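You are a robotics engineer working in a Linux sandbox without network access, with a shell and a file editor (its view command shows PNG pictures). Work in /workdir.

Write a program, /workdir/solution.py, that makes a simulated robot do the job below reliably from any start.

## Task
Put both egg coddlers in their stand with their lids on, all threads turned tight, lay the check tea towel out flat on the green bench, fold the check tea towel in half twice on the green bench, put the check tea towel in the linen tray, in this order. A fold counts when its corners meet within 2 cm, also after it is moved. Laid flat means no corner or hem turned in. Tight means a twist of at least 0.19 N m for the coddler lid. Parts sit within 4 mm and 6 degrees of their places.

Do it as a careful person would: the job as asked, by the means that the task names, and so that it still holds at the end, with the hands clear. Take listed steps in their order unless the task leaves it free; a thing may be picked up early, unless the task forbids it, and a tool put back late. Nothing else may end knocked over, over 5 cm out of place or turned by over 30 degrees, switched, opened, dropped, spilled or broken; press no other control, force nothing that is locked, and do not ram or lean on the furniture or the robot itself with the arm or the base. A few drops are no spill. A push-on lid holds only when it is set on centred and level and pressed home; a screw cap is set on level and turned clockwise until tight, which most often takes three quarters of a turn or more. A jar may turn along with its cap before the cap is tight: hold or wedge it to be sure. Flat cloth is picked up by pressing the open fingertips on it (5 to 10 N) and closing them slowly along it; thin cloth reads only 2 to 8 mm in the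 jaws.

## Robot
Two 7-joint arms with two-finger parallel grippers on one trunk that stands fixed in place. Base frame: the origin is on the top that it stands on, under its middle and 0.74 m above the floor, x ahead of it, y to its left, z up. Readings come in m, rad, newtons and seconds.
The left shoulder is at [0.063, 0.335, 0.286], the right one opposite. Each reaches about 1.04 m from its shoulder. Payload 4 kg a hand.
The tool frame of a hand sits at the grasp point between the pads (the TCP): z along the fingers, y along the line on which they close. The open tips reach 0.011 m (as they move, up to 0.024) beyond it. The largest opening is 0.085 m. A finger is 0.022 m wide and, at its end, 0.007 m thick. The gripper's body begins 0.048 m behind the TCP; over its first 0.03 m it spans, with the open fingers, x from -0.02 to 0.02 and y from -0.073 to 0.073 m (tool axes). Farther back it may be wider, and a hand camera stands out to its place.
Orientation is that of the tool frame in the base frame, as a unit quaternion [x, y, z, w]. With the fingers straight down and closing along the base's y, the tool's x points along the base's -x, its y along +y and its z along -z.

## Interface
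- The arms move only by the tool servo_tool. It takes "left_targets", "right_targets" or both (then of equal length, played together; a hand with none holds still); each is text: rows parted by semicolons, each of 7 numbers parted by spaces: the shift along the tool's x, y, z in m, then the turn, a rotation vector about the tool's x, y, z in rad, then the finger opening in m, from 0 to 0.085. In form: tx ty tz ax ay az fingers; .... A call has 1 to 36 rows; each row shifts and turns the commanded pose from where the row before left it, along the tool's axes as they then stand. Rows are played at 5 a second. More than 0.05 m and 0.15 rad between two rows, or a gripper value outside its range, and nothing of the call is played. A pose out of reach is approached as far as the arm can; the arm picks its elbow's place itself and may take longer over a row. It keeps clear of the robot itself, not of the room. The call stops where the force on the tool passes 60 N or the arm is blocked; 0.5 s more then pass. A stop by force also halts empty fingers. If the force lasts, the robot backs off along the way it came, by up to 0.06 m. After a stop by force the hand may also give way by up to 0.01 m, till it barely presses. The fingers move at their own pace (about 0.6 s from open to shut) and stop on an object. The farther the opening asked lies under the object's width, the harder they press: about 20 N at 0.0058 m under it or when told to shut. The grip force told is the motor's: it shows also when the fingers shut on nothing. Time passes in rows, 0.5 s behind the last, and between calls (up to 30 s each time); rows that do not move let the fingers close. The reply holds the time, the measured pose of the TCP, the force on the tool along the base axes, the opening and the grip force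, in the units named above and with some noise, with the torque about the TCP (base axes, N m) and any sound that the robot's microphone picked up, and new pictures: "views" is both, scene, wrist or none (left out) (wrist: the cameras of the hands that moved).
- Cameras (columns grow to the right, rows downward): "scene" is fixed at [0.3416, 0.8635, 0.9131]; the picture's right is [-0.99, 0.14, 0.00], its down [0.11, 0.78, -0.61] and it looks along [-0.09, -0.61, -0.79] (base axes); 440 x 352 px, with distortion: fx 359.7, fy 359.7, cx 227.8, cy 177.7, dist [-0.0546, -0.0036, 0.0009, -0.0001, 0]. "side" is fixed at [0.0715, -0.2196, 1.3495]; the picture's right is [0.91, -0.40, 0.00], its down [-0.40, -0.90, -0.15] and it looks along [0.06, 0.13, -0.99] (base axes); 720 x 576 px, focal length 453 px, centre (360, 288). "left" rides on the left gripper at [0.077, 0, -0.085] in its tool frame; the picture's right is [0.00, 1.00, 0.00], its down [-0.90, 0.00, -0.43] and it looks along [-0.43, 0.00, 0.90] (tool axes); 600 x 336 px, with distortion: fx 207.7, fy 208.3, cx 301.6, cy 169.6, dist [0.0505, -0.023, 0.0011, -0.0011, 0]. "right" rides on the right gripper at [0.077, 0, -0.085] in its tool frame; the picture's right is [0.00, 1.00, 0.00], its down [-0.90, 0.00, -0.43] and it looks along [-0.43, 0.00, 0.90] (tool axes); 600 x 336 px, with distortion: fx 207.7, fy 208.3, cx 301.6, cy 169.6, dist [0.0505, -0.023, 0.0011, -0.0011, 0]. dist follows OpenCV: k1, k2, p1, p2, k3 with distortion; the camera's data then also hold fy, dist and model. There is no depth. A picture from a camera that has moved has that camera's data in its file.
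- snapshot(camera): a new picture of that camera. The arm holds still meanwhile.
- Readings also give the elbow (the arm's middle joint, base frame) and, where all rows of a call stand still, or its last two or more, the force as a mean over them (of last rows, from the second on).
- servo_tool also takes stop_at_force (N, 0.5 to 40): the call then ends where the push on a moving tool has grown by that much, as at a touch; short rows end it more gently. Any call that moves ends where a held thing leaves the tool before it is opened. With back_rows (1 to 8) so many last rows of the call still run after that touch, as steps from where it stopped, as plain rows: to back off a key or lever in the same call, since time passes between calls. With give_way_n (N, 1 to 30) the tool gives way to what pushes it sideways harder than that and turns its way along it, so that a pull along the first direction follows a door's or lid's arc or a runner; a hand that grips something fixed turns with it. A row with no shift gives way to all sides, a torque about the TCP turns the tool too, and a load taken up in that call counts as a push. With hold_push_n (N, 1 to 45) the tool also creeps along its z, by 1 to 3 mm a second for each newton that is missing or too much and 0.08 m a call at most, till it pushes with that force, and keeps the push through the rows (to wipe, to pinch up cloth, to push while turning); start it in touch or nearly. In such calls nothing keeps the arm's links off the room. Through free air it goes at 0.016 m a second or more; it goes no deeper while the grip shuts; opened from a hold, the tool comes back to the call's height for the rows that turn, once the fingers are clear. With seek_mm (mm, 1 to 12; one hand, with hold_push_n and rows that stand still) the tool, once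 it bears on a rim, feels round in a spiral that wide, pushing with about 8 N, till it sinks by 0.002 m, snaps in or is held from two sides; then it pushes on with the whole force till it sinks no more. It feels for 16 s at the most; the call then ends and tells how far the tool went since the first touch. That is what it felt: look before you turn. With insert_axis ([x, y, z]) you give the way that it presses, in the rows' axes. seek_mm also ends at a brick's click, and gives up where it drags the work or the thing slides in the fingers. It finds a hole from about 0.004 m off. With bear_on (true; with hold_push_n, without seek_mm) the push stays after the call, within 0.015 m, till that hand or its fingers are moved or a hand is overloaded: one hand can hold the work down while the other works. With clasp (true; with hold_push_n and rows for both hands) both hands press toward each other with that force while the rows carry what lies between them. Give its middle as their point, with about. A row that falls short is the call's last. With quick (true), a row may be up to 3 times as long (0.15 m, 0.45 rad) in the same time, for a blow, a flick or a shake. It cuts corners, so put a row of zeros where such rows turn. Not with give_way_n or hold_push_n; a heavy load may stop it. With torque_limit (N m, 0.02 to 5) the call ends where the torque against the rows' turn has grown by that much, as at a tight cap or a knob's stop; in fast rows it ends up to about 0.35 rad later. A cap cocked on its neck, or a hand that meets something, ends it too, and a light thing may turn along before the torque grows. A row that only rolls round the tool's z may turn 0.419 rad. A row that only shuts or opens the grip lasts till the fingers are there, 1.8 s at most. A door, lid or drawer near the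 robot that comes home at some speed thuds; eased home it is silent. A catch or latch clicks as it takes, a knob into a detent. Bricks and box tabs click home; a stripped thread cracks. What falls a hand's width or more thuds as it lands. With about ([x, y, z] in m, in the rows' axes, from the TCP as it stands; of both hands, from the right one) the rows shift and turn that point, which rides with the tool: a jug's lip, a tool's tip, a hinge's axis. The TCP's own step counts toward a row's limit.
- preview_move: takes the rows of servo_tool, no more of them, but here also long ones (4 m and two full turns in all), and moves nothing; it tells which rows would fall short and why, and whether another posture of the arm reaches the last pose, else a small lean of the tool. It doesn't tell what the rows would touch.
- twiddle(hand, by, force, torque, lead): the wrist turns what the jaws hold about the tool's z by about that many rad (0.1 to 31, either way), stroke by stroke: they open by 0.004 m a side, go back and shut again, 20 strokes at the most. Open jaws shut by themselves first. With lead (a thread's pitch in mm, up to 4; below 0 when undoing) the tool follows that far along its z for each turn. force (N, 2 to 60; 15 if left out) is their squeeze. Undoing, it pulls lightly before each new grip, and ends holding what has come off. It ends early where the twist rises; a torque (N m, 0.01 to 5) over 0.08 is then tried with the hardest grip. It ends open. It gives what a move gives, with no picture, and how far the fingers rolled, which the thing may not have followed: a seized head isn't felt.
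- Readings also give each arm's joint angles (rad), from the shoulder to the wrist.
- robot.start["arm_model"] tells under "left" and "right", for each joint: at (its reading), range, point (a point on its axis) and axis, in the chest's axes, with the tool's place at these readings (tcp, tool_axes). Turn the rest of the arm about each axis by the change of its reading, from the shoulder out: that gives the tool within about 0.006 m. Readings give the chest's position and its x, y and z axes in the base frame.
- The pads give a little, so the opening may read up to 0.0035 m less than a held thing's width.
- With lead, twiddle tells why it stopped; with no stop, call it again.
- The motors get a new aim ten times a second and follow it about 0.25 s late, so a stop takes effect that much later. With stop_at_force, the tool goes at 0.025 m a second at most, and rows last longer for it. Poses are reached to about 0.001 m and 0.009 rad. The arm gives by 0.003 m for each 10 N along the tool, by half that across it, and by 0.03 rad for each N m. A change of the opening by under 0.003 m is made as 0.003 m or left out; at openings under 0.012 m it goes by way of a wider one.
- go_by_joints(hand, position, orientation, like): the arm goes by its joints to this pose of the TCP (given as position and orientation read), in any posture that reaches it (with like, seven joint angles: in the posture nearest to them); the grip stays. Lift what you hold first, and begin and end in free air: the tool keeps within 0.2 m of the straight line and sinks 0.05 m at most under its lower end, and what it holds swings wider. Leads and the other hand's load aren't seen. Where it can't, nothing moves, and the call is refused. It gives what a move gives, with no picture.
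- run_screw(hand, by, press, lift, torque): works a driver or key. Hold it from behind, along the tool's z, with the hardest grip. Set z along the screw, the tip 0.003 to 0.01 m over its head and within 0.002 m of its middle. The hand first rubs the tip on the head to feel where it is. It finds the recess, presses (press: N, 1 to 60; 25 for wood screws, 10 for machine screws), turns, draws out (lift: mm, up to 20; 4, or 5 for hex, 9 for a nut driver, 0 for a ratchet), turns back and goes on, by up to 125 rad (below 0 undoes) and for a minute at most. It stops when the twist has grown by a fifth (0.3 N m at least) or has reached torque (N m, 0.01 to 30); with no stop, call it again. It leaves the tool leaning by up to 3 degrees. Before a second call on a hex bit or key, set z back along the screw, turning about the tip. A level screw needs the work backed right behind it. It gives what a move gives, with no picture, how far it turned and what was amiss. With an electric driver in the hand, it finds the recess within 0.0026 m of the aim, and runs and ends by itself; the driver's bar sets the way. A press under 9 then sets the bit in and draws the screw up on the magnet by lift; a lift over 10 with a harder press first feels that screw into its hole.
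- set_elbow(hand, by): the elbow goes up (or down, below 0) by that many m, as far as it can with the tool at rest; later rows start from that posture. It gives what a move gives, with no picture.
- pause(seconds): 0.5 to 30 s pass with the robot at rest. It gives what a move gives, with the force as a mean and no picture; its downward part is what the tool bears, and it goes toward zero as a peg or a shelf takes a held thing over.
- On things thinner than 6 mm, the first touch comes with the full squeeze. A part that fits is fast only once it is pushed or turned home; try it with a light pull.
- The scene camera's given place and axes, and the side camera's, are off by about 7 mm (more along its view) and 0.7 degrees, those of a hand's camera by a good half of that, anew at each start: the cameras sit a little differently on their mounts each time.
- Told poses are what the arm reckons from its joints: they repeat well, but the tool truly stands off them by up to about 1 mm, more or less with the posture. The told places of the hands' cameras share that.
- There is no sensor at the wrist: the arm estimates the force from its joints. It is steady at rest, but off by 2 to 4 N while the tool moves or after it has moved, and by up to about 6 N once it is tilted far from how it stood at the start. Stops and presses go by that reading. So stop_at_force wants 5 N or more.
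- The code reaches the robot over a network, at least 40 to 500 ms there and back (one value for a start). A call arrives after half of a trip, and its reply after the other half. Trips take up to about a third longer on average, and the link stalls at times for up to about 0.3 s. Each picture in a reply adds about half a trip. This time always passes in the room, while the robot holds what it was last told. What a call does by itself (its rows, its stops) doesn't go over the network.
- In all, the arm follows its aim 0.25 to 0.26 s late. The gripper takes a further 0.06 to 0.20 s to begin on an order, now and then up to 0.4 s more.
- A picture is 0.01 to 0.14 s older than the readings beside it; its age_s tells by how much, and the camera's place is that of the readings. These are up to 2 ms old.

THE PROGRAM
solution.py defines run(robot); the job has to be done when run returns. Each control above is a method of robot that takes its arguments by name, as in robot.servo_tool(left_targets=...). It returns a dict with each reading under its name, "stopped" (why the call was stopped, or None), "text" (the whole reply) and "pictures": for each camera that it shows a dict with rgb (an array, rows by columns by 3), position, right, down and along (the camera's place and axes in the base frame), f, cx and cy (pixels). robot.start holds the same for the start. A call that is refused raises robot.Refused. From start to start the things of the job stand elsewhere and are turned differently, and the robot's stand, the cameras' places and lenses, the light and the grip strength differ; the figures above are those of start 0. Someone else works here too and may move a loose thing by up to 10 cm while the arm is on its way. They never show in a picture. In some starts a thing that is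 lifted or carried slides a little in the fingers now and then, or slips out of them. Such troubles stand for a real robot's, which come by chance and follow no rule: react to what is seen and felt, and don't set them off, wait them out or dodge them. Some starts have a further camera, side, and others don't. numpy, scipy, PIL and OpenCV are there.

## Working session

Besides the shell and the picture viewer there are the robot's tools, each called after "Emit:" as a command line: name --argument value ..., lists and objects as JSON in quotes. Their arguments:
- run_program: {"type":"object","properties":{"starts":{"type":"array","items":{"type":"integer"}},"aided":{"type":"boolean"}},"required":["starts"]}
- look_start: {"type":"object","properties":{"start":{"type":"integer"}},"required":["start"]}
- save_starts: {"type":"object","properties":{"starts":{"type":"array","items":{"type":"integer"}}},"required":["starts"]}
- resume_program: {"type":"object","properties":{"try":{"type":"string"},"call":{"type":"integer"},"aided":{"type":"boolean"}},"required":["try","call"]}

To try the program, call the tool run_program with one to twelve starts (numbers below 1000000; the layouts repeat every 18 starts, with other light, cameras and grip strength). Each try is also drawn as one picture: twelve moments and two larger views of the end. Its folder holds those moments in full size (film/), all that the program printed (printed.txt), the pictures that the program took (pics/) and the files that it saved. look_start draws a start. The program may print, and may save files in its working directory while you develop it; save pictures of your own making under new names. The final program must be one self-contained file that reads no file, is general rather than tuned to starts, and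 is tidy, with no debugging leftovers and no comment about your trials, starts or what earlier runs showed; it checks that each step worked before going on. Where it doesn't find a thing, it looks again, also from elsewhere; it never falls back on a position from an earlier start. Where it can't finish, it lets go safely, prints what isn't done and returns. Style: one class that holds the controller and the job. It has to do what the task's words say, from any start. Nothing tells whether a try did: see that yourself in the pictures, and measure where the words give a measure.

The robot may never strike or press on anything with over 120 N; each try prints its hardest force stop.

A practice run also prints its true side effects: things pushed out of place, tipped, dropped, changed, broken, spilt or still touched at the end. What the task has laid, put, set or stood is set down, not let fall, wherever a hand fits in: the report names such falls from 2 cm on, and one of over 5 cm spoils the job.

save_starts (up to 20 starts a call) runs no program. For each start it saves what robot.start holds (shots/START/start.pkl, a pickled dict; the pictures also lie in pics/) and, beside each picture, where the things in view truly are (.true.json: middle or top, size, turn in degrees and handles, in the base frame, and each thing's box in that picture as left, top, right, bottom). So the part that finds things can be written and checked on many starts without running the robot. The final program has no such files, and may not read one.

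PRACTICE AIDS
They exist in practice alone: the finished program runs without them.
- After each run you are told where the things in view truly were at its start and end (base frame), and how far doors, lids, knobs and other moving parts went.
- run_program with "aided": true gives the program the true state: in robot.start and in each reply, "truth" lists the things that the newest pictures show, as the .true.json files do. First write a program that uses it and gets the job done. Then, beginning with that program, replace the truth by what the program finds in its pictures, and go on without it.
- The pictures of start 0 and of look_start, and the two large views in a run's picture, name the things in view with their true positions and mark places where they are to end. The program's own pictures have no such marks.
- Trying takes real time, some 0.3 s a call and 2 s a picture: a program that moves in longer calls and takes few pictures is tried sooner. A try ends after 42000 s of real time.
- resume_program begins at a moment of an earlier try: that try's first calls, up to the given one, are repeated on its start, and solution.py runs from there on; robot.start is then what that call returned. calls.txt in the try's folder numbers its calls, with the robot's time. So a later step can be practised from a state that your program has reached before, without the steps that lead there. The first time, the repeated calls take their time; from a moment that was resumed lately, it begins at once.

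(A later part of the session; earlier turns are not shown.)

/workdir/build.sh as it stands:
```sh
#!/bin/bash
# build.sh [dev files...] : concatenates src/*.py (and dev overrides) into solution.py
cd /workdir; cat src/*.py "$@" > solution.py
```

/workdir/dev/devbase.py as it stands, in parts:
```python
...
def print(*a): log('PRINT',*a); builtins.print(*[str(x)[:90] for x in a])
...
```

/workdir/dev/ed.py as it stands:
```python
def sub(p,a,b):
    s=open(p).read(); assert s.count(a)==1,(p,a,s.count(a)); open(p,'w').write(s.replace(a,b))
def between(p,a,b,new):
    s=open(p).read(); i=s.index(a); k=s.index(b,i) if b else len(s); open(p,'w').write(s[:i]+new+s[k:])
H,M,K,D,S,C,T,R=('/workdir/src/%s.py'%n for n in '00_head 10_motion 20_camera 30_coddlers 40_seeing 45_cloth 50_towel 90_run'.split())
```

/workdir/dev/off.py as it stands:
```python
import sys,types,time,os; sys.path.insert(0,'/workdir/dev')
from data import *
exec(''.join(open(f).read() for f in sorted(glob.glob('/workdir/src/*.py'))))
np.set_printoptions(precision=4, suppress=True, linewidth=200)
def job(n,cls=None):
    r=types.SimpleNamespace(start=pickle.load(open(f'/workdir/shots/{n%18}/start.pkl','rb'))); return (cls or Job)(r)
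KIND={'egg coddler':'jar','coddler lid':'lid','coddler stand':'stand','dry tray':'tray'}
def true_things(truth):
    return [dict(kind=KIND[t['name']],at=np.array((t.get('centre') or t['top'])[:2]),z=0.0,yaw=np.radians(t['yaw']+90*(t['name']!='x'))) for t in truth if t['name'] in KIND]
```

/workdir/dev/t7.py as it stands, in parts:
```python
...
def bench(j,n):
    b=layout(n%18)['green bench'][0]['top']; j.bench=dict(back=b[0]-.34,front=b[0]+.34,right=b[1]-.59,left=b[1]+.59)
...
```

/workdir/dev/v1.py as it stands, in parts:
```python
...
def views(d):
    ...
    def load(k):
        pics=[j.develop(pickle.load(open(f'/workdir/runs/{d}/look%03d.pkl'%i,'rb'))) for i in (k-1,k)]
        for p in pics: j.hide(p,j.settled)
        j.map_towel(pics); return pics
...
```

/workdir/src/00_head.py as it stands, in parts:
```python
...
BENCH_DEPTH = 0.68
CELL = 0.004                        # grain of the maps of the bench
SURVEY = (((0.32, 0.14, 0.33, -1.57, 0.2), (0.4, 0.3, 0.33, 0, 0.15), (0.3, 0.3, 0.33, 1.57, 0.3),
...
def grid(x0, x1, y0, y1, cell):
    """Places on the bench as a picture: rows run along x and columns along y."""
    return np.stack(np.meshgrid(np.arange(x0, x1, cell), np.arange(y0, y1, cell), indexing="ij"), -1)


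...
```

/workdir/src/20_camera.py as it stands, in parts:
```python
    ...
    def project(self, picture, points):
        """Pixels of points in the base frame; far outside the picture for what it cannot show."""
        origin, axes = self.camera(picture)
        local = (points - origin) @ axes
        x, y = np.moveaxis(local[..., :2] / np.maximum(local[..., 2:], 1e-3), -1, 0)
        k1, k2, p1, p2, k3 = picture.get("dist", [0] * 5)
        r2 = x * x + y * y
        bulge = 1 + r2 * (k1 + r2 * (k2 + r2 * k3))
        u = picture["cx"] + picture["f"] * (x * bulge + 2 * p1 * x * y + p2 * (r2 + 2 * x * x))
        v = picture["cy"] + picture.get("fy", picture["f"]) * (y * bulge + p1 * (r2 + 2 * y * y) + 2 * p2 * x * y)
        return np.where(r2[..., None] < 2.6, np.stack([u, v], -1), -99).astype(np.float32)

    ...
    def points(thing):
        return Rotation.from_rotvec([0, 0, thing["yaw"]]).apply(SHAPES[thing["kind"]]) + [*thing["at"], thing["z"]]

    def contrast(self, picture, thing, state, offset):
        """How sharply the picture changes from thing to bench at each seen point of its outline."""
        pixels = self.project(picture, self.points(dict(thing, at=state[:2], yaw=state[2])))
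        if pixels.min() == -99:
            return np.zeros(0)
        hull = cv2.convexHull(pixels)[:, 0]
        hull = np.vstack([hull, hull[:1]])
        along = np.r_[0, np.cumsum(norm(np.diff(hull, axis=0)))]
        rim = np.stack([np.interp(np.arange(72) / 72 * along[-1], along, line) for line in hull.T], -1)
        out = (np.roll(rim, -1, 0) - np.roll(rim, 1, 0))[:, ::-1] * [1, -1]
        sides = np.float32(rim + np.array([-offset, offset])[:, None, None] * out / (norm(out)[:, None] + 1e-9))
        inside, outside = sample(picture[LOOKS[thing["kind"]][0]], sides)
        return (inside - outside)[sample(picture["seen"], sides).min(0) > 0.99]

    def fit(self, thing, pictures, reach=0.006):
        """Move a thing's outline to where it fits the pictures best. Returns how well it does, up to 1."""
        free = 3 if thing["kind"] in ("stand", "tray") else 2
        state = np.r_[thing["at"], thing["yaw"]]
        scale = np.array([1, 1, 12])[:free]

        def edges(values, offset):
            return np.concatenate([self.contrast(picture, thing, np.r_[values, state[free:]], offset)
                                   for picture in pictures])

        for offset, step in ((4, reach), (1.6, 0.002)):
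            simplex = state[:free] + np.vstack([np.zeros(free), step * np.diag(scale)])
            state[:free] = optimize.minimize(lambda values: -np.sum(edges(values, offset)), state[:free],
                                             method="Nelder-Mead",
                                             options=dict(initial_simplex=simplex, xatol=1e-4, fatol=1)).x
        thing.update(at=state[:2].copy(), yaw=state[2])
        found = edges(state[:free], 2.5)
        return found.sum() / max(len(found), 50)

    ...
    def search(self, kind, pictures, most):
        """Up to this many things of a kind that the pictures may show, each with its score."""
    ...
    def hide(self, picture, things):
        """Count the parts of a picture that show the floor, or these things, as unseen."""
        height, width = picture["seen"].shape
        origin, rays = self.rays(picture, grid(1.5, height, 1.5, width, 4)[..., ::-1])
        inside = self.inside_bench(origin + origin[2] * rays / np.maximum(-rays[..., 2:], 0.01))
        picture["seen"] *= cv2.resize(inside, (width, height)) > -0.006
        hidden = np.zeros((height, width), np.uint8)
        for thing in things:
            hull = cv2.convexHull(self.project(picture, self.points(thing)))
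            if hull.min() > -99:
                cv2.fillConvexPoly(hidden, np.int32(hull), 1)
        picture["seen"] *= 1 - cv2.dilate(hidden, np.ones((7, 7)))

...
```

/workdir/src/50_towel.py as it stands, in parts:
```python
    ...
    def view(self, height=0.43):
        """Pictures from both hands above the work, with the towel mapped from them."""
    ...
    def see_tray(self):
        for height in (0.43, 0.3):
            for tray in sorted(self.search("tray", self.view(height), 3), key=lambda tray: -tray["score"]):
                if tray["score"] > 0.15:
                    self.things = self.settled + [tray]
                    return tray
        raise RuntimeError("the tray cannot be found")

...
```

```bash
cd /workdir && cat > /tmp/e.py <<'E'
exec(open('/workdir/dev/ed.py').read())
sub(K,'''    def fit(self, thing, pictures, reach=0.006):''','''    def fit(self, thing, pictures):''')
sub(K,'''        for offset, step in ((4, reach), (1.6, 0.002)):''','''        for offset, step in ((12, 0.012), (4, 0.006), (1.6, 0.002))[thing["kind"] != "tray":]:''')
E
python3 /tmp/e.py; grep -n "reach=" src/*.py dev/*.py | head; ./build.sh dev/devbase.py; cat > /tmp/t.py <<'E'
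exec(open('/workdir/dev/v1.py').read().split("if __name__=='__main__'")[0])
import glob
for d in sorted(glob.glob('/workdir/runs/030_start*')):
    d=os.path.basename(d)
    try: j,out,load=views(d)
    except Exception as e: continue
    res=[]
    for k,a,o,use in out[:3]+out[4::5]:
        p=load(k); c=j.search('tray',p,3); t=max(c,key=lambda t:t['score']); u=[x for x in p[1]['truth'] if x['name']=='dry tray'][0]
        e=1000*(t['at']-(u.get('centre') or u['top'])[:2]); res.append('(%d,%d %.2f|%.2f)'%(*e,t['score'],sorted(x['score'] for x in c)[-2] if len(c)>1 else 0))
    print(d,*res,flush=True)
E
python3 /tmp/t.py
```

```text
030_start18 (0,-1 0.65|0.16) (0,-1 0.66|0.17) (0,-1 0.64|0.16) (0,-1 0.66|0.17) (0,-1 0.66|0.17) (0,-1 0.66|0.16)
030_start21 (-3,0 0.52|0.15) (-2,0 0.51|0.15) (-6,6 0.30|0.07) (-11,13 0.14|0.09) (-4,3 0.58|0.58) (-4,3 0.58|0.11)
030_start23 (-3,0 0.67|0.18) (-3,0 0.68|0.18) (-3,26 0.12|0.12) (-3,22 0.12|0.12) (-3,49 0.19|0.12) (-35,-32 0.12|0.12) (-36,-31 0.12|0.12) (-3,24 0.10|0.10) (-35,-32 0.12|0.11) (-35,-32 0.12|0.12)
030_start24 (0,-3 0.61|0.17) (0,-2 0.61|0.17) (1,1 0.43|0.14) (0,1 0.40|0.14) (0,1 0.41|0.14) (2,0 0.44|0.06)
030_start28 (0,1 0.65|0.17) (0,1 0.65|0.64) (0,0 0.64|0.64) (0,1 0.65|0.17) (0,1 0.64|0.64) (0,1 0.65|0.17)
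030_start31 (0,0 0.63|0.63) (0,0 0.63|0.63) (1,-1 0.37|0.13) (1,-1 0.37|0.13) (1,-1 0.38|0.13) (0,19 0.13|0.12)
030_start32 (2,0 0.58|0.58) (2,0 0.57|0.57) (0,-1 0.61|0.61) (1,-1 0.60|0.60) (1,-1 0.60|0.15) (1,-1 0.58|0.24)
030_start34 (3,1 0.66|0.15) (4,0 0.64|0.16) (0,1 0.59|0.59) (3,0 0.63|0.62) (1,0 0.58|0.24)
030_start35 (0,-1 0.71|0.17) (0,-1 0.70|0.16) (0,-1 0.41|0.07) (-1,-1 0.43|0.16) (0,-1 0.45|0.17) (0,-1 0.42|0.09)
030_start37 (0,-1 0.71|0.16) (0,0 0.70|0.16) (-16,-2 0.22|0.16) (-5,5 0.22|0.18) (-9,0 0.31|0.12) (-5,1 0.44|0.18)
030_start45 (-3,0 0.58|0.15) (-2,0 0.58|0.14) (-2,1 0.56|0.21) (-10,9 0.17|0.13) (-1,0 0.55|0.14) (-24,2 0.23|0.15) (-27,0 0.20|0.13)
030_start51 (0,0 0.63|0.16) (0,0 0.64|0.16) (-9,15 0.12|0.11) (-6,9 0.18|0.13) (-1,1 0.73|0.07) (-9,13 0.11|0.11)
```

```bash
cd /workdir && cat > /tmp/t2.py <<'E'
exec(open('/workdir/dev/v1.py').read().split("if __name__=='__main__'")[0])
ims=[]
for d,i in (('21',3),('23',2),('37',2),('45',3),('51',2),('45',5)):
    j,out,load=views('030_start'+d); k=(out[:3]+out[4::5])[i][0]
    p=load(k); t=max(j.search('tray',p,3),key=lambda t:t['score']); u=[x for x in p[1]['truth'] if x['name']=='dry tray'][0]
    tt=dict(kind='tray',at=np.array((u.get('centre') or u['top'])[:2]),z=0,yaw=np.radians(u['yaw']+90))
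    q=p[1]; a=q['rgb'].copy(); a[q['seen']<0.5]//=2; b=np.uint8(np.dstack([q['tan']*255]*3))
    for x,c in ((t,(255,0,0)),(tt,(0,0,255))):
        h=cv2.convexHull(j.project(q,j.points(x))); 
        cv2.polylines(b,[np.int32(h)],True,c,1)
    ims.append(cv2.resize(np.hstack([a[:200,380:],b[:200,380:]]),None,fx=1.3,fy=1.3))
cv2.imwrite('/workdir/view/a.png',np.vstack([np.hstack(ims[i:i+2]) for i in (0,2,4)])[:,:,::-1])
E
python3 /tmp/t2.py
```

```text
(no output)
```

View /workdir/view/a.png

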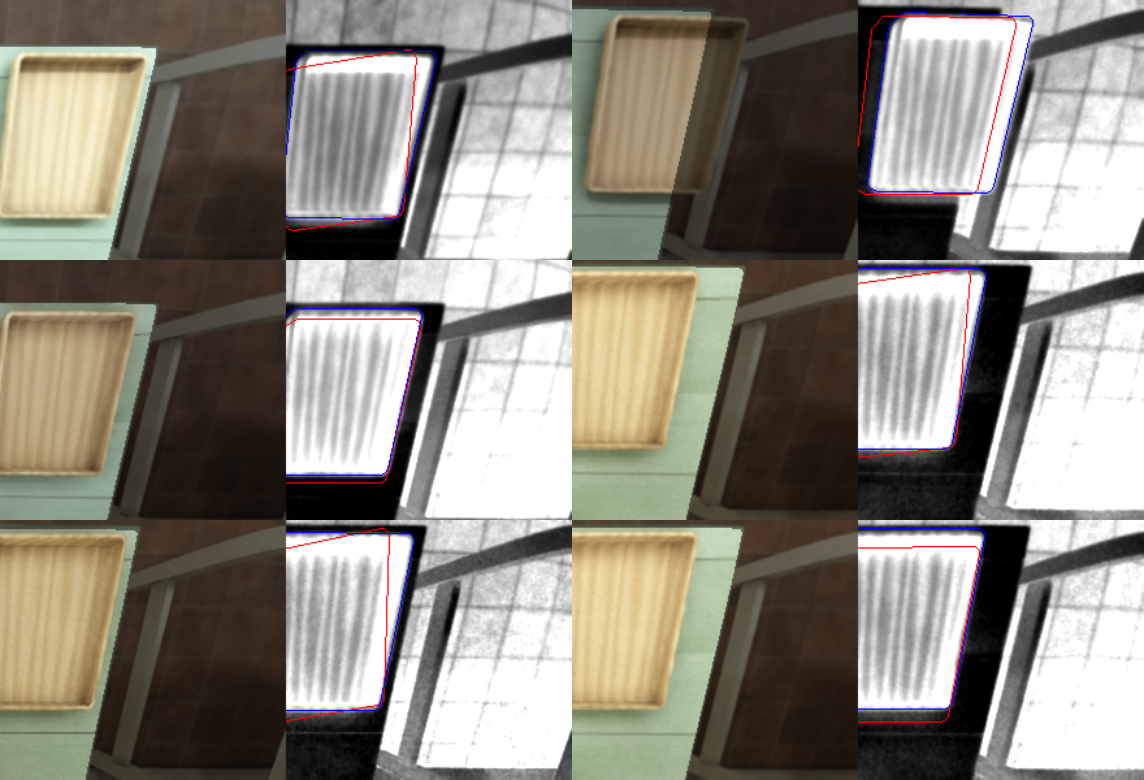

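```bash
cd /workdir && cat > /tmp/e.py <<'E'
exec(open('/workdir/dev/ed.py').read())
sub(K,'''        for offset, step in ((12, 0.012), (4, 0.006), (1.6, 0.002))[thing["kind"] != "tray":]:''',
'''        if thing["kind"] == "tray":
            shifts = np.pad(grid(-0.03, 0.031, -0.03, 0.031, 0.006).reshape(-1, 2), ((0, 0), (0, 1)))
            state = max(state + shifts, key=lambda values: np.sum(edges(values, 4)))
        for offset, step in ((4, 0.006), (1.6, 0.002)):''')
E
python3 /tmp/e.py; ./build.sh dev/devbase.py;  python3 /tmp/t.py
```

```text
030_start18 (0,-1 0.65|0.17) (0,-1 0.65|0.17) (0,-1 0.64|0.16) (0,-1 0.66|0.16) (0,-1 0.66|0.16) (0,-1 0.66|0.16)
030_start21 (-3,0 0.52|0.15) (-2,0 0.51|0.15) (-5,9 0.25|0.09) (-4,2 0.59|0.11) (-4,3 0.58|0.58) (-4,3 0.58|0.11)
030_start23 (-3,0 0.66|0.18) (-3,0 0.68|0.18) (-2,0 0.39|0.12) (-3,-1 0.37|0.12) (-3,0 0.41|0.19) (-3,-1 0.39|0.12) (-3,-1 0.38|0.12) (-3,-1 0.38|0.13) (-4,-1 0.38|0.12) (-4,-1 0.40|0.12)
030_start24 (0,-3 0.61|0.17) (0,-2 0.62|0.17) (1,1 0.43|0.14) (0,1 0.40|0.14) (1,1 0.41|0.14) (2,0 0.44|0.15)
030_start28 (0,1 0.65|0.17) (0,0 0.65|0.64) (0,0 0.64|0.64) (0,1 0.65|0.17) (0,1 0.64|0.64) (0,1 0.65|0.17)
030_start31 (0,0 0.63|0.63) (0,0 0.63|0.63) (1,-1 0.37|0.13) (1,-1 0.37|0.13) (1,-1 0.38|0.13) (0,-1 0.41|0.12)
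030_start32 (2,0 0.58|0.58) (2,0 0.57|0.56) (0,-1 0.61|0.61) (1,-1 0.60|0.25) (1,-1 0.59|0.25) (1,-1 0.58|0.24)
030_start34 (4,1 0.66|0.15) (4,0 0.64|0.16) (0,1 0.59|0.22) (2,0 0.62|0.62) (1,0 0.59|0.24)
030_start35 (0,-1 0.71|0.17) (0,-1 0.71|0.17) (0,-1 0.41|0.15) (-1,0 0.42|0.16) (-1,-1 0.45|0.17) (0,-1 0.42|0.14)
030_start37 (0,-1 0.70|0.17) (0,0 0.70|0.17) (-5,3 0.28|0.16) (-5,6 0.22|0.18) (-9,1 0.31|0.17) (-5,1 0.44|0.18)
030_start45 (-3,0 0.58|0.15) (-2,0 0.58|0.14) (-25,0 0.22|0.13) (-25,0 0.21|0.13) (-1,0 0.55|0.14) (-24,1 0.23|0.15) (-27,0 0.20|0.13)
030_start51 (0,0 0.63|0.16) (0,0 0.64|0.16) (0,1 0.72|0.11) (0,1 0.73|0.11) (-1,1 0.73|0.11) (0,1 0.72|0.11)
```

```bash
cd /workdir && cat > /tmp/t3.py <<'E'
exec(open('/workdir/dev/v1.py').read().split("if __name__=='__main__'")[0])
for d,i in (('45',2),('45',5),('37',3),('21',2)):
    j,out,load=views('030_start'+d); k=(out[:3]+out[4::5])[i][0]
    fit=j.fit
    def f(t,p):
        a=np.r_[t['at'],t['yaw']].round(3); s=fit(t,p); print('  ',a,'->',np.r_[t['at'],t['yaw']].round(3),round(s,2)); return s
    j.fit=f
    p=load(k); j.search('tray',p,1); u=[x for x in p[1]['truth'] if x['name']=='dry tray'][0]
    tt=dict(kind='tray',at=np.array((u.get('centre') or u['top'])[:2]),z=0,yaw=np.radians(u['yaw']+90)); print(d,tt,j.bench['front'])
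    print([[round(float(sum(j.contrast(q,tt,np.r_[tt['at']+(dx,0),tt['yaw']],o).sum() for q in p)),1) for o in (4,1.6)] for dx in np.arange(-.03,.016,.005)])
    f(tt,p)
E
python3 /tmp/t3.py
```

```text
   [ 0.42  -0.392  0.   ] -> [ 0.402 -0.399  0.015] 0.38
45 {'kind': 'tray', 'at': array([ 0.427, -0.399]), 'z': 0, 'yaw': np.float64(3.141592653589793)} 0.5730000000000003
[[59.0, 39.5], [29.1, 18.7], [29.8, 19.1], [35.1, 19.6], [46.9, 25.1], [48.7, 32.1], [40.1, 27.0], [37.5, 22.2], [31.2, 19.5], [27.6, 17.7]]
   [ 0.427 -0.399  3.142] -> [ 0.402 -0.399  3.157] 0.38
   [ 0.42  -0.392  0.   ] -> [ 0.402 -0.397  0.006] 0.41
45 {'kind': 'tray', 'at': array([ 0.427, -0.399]), 'z': 0, 'yaw': np.float64(3.141592653589793)} 0.5730000000000003
[[60.5, 39.8], [29.8, 19.0], [30.6, 19.8], [34.4, 20.2], [45.9, 24.4], [41.9, 32.9], [41.4, 27.4], [38.9, 24.2], [33.4, 20.5], [28.9, 18.6]]
   [ 0.427 -0.399  3.142] -> [ 0.402 -0.397  3.148] 0.41
   [ 0.372 -0.484  0.   ] -> [ 0.371 -0.479  0.083] 0.4
37 {'kind': 'tray', 'at': array([ 0.376, -0.485]), 'z': 0, 'yaw': np.float64(3.141592653589793)} 0.5250000000000002
[[58.0, 37.8], [59.9, 38.6], [62.2, 39.2], [40.3, 22.9], [53.7, 28.8], [63.0, 37.1], [51.0, 40.2], [48.4, 26.8], [39.5, 22.5], [33.7, 21.6]]
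   [ 0.376 -0.485  3.142] -> [ 0.37  -0.479  3.225] 0.4
   [ 0.368 -0.496  0.   ] -> [ 0.372 -0.494  0.032] 0.39
21 {'kind': 'tray', 'at': array([ 0.377, -0.504]), 'z': 0, 'yaw': np.float64(3.141592653589793)} 0.5250000000000002
[[20.5, 15.6], [27.2, 22.5], [35.8, 26.9], [18.2, 17.4], [30.0, 20.0], [34.3, 29.4], [18.9, 24.7], [17.3, 17.1], [12.9, 17.1], [11.9, 13.9]]
   [ 0.377 -0.504  3.142] -> [ 0.372 -0.495  3.182] 0.39
```

```bash
cd /workdir && cat > /tmp/e.py <<'E'
exec(open('/workdir/dev/ed.py').read())
sub(K,'''        r2 = x * x + y * y
''','''        r2 = np.minimum(x * x + y * y, 2.8)
''')
sub(K,'''        return np.where(r2[..., None] < 2.6, np.stack([u, v], -1), -99).astype(np.float32)''','''        return np.clip(np.stack([u, v], -1), -FAR, FAR).astype(np.float32)''')
sub(K,'''        if pixels.min() == -99:''','''        if abs(pixels).max() == FAR:''')
sub(K,'''            if hull.min() > -99:''','''            if abs(hull).max() < FAR:''')
sub(H,'''CELL = 0.004 ''','''FAR = 1500                          # pixels this far out stand for what a camera cannot show
CELL = 0.004 ''')
E
python3 /tmp/e.py; ./build.sh dev/devbase.py;  python3 /tmp/t.py; ls dev/*.py | xargs grep -l sort_out
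```

```text
030_start18 (0,-1 0.65|0.17) (0,-1 0.65|0.17) (0,-1 0.64|0.16) (0,-1 0.66|0.16) (0,-1 0.66|0.16) (0,-1 0.66|0.16)
030_start21 (-3,0 0.52|0.15) (-2,0 0.51|0.15) (-3,0 0.49|0.17) (-3,0 0.52|0.17) (-3,0 0.50|0.17) (-3,1 0.49|0.17)
030_start23 (-3,0 0.66|0.18) (-3,0 0.68|0.18) (-4,-2 0.63|0.24) (-4,-2 0.65|0.24) (-3,-2 0.69|0.27) (-4,-2 0.66|0.25) (-4,-1 0.65|0.24) (-3,-2 0.52|0.38) (-4,-2 0.66|0.25) (-4,-2 0.66|0.25)
030_start24 (0,-3 0.61|0.17) (0,-2 0.62|0.17) (0,-2 0.59|0.22) (0,-1 0.60|0.23) (0,-2 0.58|0.25) (2,0 0.50|0.20)
030_start28 (0,1 0.65|0.17) (0,0 0.65|0.64) (0,0 0.64|0.64) (0,1 0.65|0.17) (0,1 0.64|0.64) (0,1 0.65|0.17)
030_start31 (0,0 0.63|0.63) (0,0 0.63|0.63) (0,-2 0.63|0.25) (0,-2 0.63|0.25) (0,-2 0.60|0.23) (0,-2 0.63|0.22)
030_start32 (2,0 0.58|0.58) (2,0 0.57|0.56) (0,-1 0.61|0.61) (1,-1 0.60|0.25) (1,-1 0.59|0.25) (1,-1 0.58|0.24)
030_start34 (4,1 0.66|0.15) (4,0 0.64|0.16) (0,1 0.59|0.22) (2,0 0.62|0.62) (1,0 0.59|0.24)
030_start35 (0,-1 0.71|0.17) (0,-1 0.71|0.17) (0,-2 0.67|0.29) (0,-2 0.74|0.31) (0,-2 0.77|0.30) (0,-2 0.70|0.28)
030_start37 (0,-1 0.70|0.17) (0,0 0.70|0.17) (0,-2 0.66|0.25) (-1,-2 0.71|0.28) (0,-2 0.68|0.26) (0,-2 0.72|0.28)
030_start45 (-3,0 0.58|0.15) (-2,0 0.58|0.14) (-2,0 0.59|0.13) (-2,0 0.59|0.16) (-2,-1 0.57|0.10) (-2,1 0.65|0.15) (-3,0 0.58|0.15)
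030_start51 (0,0 0.63|0.16) (0,0 0.64|0.16) (0,0 0.68|0.21) (0,0 0.70|0.22) (-1,0 0.68|0.21) (-1,0 0.70|0.21)
dev/devbase.py
dev/t1.py
```

```bash
cd /workdir && cat > /tmp/e.py <<'E'
exec(open('/workdir/dev/ed.py').read())
sub(T,'''        for height in (0.43, 0.3):
            for tray in sorted(self.search("tray", self.view(height), 3), key=lambda tray: -tray["score"]):
                if tray["score"] > 0.15:
''','''        for height in (0.43, 0.3):
            for tray in sorted(self.search("tray", self.view(height), 2), key=lambda tray: -tray["score"]):
                if tray["score"] > 0.3:
''')
E
python3 /tmp/e.py; ./build.sh dev/devbase.py; cat dev/tops.py | head -30; head -50 runs/030_start37/log.txt | cut -c1-260
```

```text
exec(open('/workdir/dev/off.py').read())
def top_view(j,l,box=(0.1,0.62,-0.28,0.24),cell=0.001,mark=True):
    P=grid(*box,cell); px=j.project(l,np.dstack([P,np.full(P.shape[:2],0.002)])); im=sample(l['rgb'],px).copy()
    t=[t for t in l['truth'] or [] if 'towel' in t['name']]
    if t and mark:
        for k,p in enumerate(np.array(t[0]['own_corners'])):
            u=np.int32((p[:2]-P[0,0])/cell)[::-1]; cv2.circle(im,tuple(map(int,u)),5,(0,0,255),1)
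    return im
   unwind right
   unwind left
calibrated 5 [ 2.8483  3.1671 -5.3275 -3.7915  3.4427 -1.8726]
calibrated 5 [ 3.2309  1.134   2.6702 -8.4224  4.5454  7.2437]
[30] survey {'back': np.float64(-0.1549999999999998), 'front': np.float64(0.5250000000000002), 'right': np.float64(-0.6399999999999999), 'left': np.float64(0.5360000000000011)} tray [-0.2 -0.4] (0.58) stand [-0.2 -0.2] (0.64) jar [-0.4 -0.2] (0.54) jar [-0.2  
  [32] locate pic 16 lid [-0.2  0. ] (0.63)
  [37] locate pic 17 jar [-0.1 -0.2] (0.42)
  [40] stopped: stopped in row 7 (left hand): the force on the tool changed by as much as was asked; the commanded pose now li
[40] 83s set down -0.0003 [ 0.3849  0.1402  0.0937 -1.3042 -0.0016 -0.0012] gap 0.0235 24.9 F [0.4, -0.3, 1.9] Mz 0.13 jar [0.385, 0.14, 0.029] 0 lid [0.385, 0.139, 0.07] tilt 0 rel 229
  [45] locate pic 18 coddler [-1.1 -0.8] (0.50)
[54] 111s turned [ 0.3902  0.1355  0.0894  3.0496 -0.0121  0.0014] gap 0.0235 24.4 F [0.9, -2.7, 17.4] Mz 0.12 jar [0.389, 0.135, 0.029] 0 lid [0.389, 0.135, 0.068] tilt 0 rel 150
[65] 135s turned [ 0.3925  0.1377  0.0877  3.0696 -0.0161  0.0014] gap 0.0235 25.0 F [-3.1, 5.5, 42.3] Mz 0.39 jar [0.394, 0.137, 0.029] 0 lid [0.394, 0.137, 0.067] tilt 0 rel 48
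[76] 153s turned [ 0.3955  0.1359  0.0876  3.0676 -0.0241  0.0011] gap 0.0235 24.4 F [-2.3, 2.0, 40.3] Mz 0.46 jar [0.404, 0.135, 0.029] 0 lid [0.404, 0.135, 0.067] tilt 0 rel 49
[85] 164s centred [ 0.3905  0.1373  0.0945 -0.09    0.0001 -0.002 ] gap 0.0235 25.1 F [-0.2, 0.0, 0.4] Mz 0.05 jar [0.398, 0.137, 0.029] 0 lid [0.398, 0.136, 0.067] tilt 0 rel 49
  [90] locate pic 19 coddler [-0.7 -0.1] (0.53)
  [95] locate pic 20 stand [-0.1  0.6] (0.67)
  [98] stopped: stopped in row 4 (left hand): the force on the tool changed by as much as was asked; the commanded pose now li
[98] 184s rim 0.0085 [ 0.2836  0.2412  0.1115 -2.6133  0.0081 -0.0084] gap 0.0241 24.8 F [0.1, 0.2, 1.3] Mz 0.05 jar [0.276, 0.237, 0.049] 1 lid [0.277, 0.237, 0.086] tilt 1 rel 49
[99] 185s set down 0.0083 [ 0.284   0.2413  0.1113 -2.6152  0.0028 -0.0049] gap 0.0241 24.9 F [0.0, 1.0, 7.1] Mz 0.14 jar [0.276, 0.237, 0.049] 2 lid [0.277, 0.237, 0.086] tilt 2 rel 49
  [101] stopped: stopped in row 4 (left hand): the force on the tool changed by as much as was asked; the commanded pose now li
[101] 187s rim 0.0083 [ 0.2807  0.24    0.1113 -2.624   0.0068  0.0023] gap 0.0241 24.3 F [0.5, -1.2, 2.0] Mz 0.24 jar [0.272, 0.235, 0.049] 2 lid [0.274, 0.236, 0.086] tilt 2 rel 49
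[102] 189s set down 0.0082 [ 0.2807  0.2399  0.1112 -2.6158  0.0044  0.0009] gap 0.0241 24.1 F [0.5, -0.6, 8.8] Mz 0.22 jar [0.272, 0.235, 0.049] 2 lid [0.274, 0.236, 0.086] tilt 2 rel 49
  [104] stopped: stopped in row 4 (left hand): the force on the tool changed by as much as was asked; the commanded pose now li
[104] 191s rim 0.0078 [ 0.2849  0.2437  0.1108 -2.624   0.0082 -0.0001] gap 0.0241 25.0 F [0.6, -0.2, 1.0] Mz -0.08 jar [0.276, 0.239, 0.048] 3 lid [0.278, 0.24, 0.086] tilt 3 rel 49
[105] 193s set down 0.0071 [ 0.2866  0.2434  0.1101 -2.624   0.0063  0.0004] gap 0.0241 24.4 F [0.8, 2.9, 6.9] Mz -0.1 jar [0.277, 0.239, 0.048] 4 lid [0.28, 0.239, 0.085] tilt 4 rel 49
  [107] stopped: stopped in row 4 (left hand): the force on the tool changed by as much as was asked; the commanded pose now li
[107] 195s rim 0.0083 [ 0.2838  0.2386  0.1113 -2.6158 -0.0004  0.0063] gap 0.0241 25.1 F [0.3, -0.4, 2.1] Mz 0.14 jar [0.275, 0.234, 0.049] 4 lid [0.277, 0.235, 0.086] tilt 4 rel 49
[108] 196s set down 0.0077 [ 0.2841  0.2391  0.1107 -2.6133  0.001   0.0039] gap 0.0241 25.0 F [0.1, -0.6, 6.8] Mz 0.12 jar [0.275, 0.234, 0.049] 4 lid [0.277, 0.235, 0.086] tilt 4 rel 49
  [110] stopped: stopped in row 4 (left hand): the force on the tool changed by as much as was asked; the commanded pose now li
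[110] 198s rim 0.0075 [ 0.2815  0.2445  0.1105 -2.624   0.0038 -0.0093] gap 0.0241 24.4 F [-0.4, -1.1, -0.9] Mz -0.03 jar [0.271, 0.24, 0.049] 5 lid [0.274, 0.241, 0.086] tilt 5 rel 48
[111] 200s set down 0.0071 [ 0.2823  0.2438  0.1101 -2.624   0.0018 -0.0088] gap 0.0235 24.3 F [1.1, -0.5, 6.8] Mz 0.01 jar [0.271, 0.24, 0.049] 6 lid [0.275, 0.24, 0.086] tilt 6 rel 48
  [113] stopped: stopped in row 4 (left hand): the force on the tool changed by as much as was asked; the commanded pose now li
[113] 202s rim 0.0081 [ 0.278   0.2387  0.1111 -2.6152  0.0077 -0.0021] gap 0.0235 24.3 F [1.4, -0.7, 0.4] Mz 0.02 jar [0.267, 0.234, 0.05] 6 lid [0.271, 0.235, 0.087] tilt 6 rel 49
[114] 204s set down 0.0078 [ 0.278   0.2391  0.1108 -2.6133  0.0054  0.0047] gap 0.0235 24.8 F [0.9, 1.0, 9.6] Mz 0.03 jar [0.267, 0.234, 0.049] 6 lid [0.271, 0.235, 0.087] tilt 6 rel 49
  [116] stopped: stopped in row 4 (left hand): the force on the tool changed by as much as was asked; the commanded pose now li
[116] 207s rim 0.0062 [ 0.288   0.2437  0.1092 -2.6196  0.0039 -0.001 ] gap 0.0235 24.9 F [0.0, 0.9, 0.3] Mz 0.14 jar [0.276, 0.239, 0.048] 7 lid [0.28, 0.24, 0.085] tilt 7 rel 49
[117] 208s set down 0.0056 [ 0.2894  0.2442  0.1086 -2.6196  0.0039 -0.001 ] gap 0.0235 24.4 F [0.4, 0.6, 7.5] Mz 0.16 jar [0.277, 0.239, 0.047] 8 lid [0.282, 0.24, 0.085] tilt 8 rel 49
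  [119] stopped: stopped in row 4 (left hand): the force on the tool changed by as much as was asked; the commanded pose now li
[119] 210s rim 0.0085 [ 0.2739  0.2369  0.1115 -2.6196  0.0044  0.0009] gap 0.0235 24.9 F [1.4, -0.4, 1.2] Mz 0.06 jar [0.261, 0.232, 0.05] 8 lid [0.266, 0.233, 0.088] tilt 8 rel 49
[120] 212s set down 0.0081 [ 0.2745  0.2371  0.1111 -2.6196  0.0063  0.0004] gap 0.0235 24.8 F [0.3, 0.6, 7.7] Mz 0.07 jar [0.262, 0.232, 0.05] 8 lid [0.267, 0.233, 0.087] tilt 8 rel 49
  [122] stopped: stopped in row 5 (left hand): the force on the tool changed by as much as was asked; the commanded pose now li
[122] 215s rim 0.0052 [ 0.2909  0.2456  0.1082 -2.6133  0.0039 -0.001 ] gap 0.0235 25.0 F [-1.2, -1.4, 1.4] Mz 0.29 jar [0.278, 0.241, 0.047] 9 lid [0.283, 0.242, 0.085] tilt 9 rel 48
[123] 216s set down 0.0046 [ 0.2922  0.2449  0.1076 -2.6133  0.0019 -0.0005] gap 0.0235 24.3 F [1.2, 0.1, 9.3] Mz 0.25 jar [0.278, 0.241, 0.047] 10 lid [0.285, 0.241, 0.084] tilt 9 rel 49
PRINT Trying again: the coddler does not go into its place.
  [125] stopped: stopped in row 2 (left hand): the force on the tool changed by as much as was asked; the commanded pose now li
[136] survey {'back': np.float64(-0.1549999999999998), 'front': np.float64(0.5250000000000002), 'right': np.float64(-0.6399999999999999), 'left': np.float64(0.5400000000000011)} tray [ 0.3 -0.1] (0.56) stand [-0.4  0.2] (0.66) jar [-0.6  0.8] (0.51) coddler [-
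  [138] locate pic 26 coddler [-0.7  0.4] (0.54)
[147] 264s turned [ 0.4087  0.1299  0.0879  3.0676 -0.0121  0.0016] gap 0.0235 24.6 F [-0.8, 1.1, 21.3] Mz 0.13 jar [0.409, 0.129, 0.029] 0 lid [0.409, 0.13, 0.067] tilt 0 rel 48
[158] 288s turned [ 0.4097  0.1281  0.088   3.0636 -0.0063  0.0078] gap 0.0235 24.7 F [-3.7, -0.6, 40.4] Mz 0.47 jar [0.404, 0.128, 0.029] 0 lid [0.405, 0.128, 0.066] tilt 0 rel 49
[169] 306s turned [ 0.4135  0.1329  0.0875  3.0775 -0.0299 -0.003 ] gap 0.0228 24.4 F [-2.9, 9.8, 41.1] Mz 0.38 jar [0.428, 0.132, 0.029] 0 lid [0.428, 0.132, 0.066] tilt 0 rel 48
```

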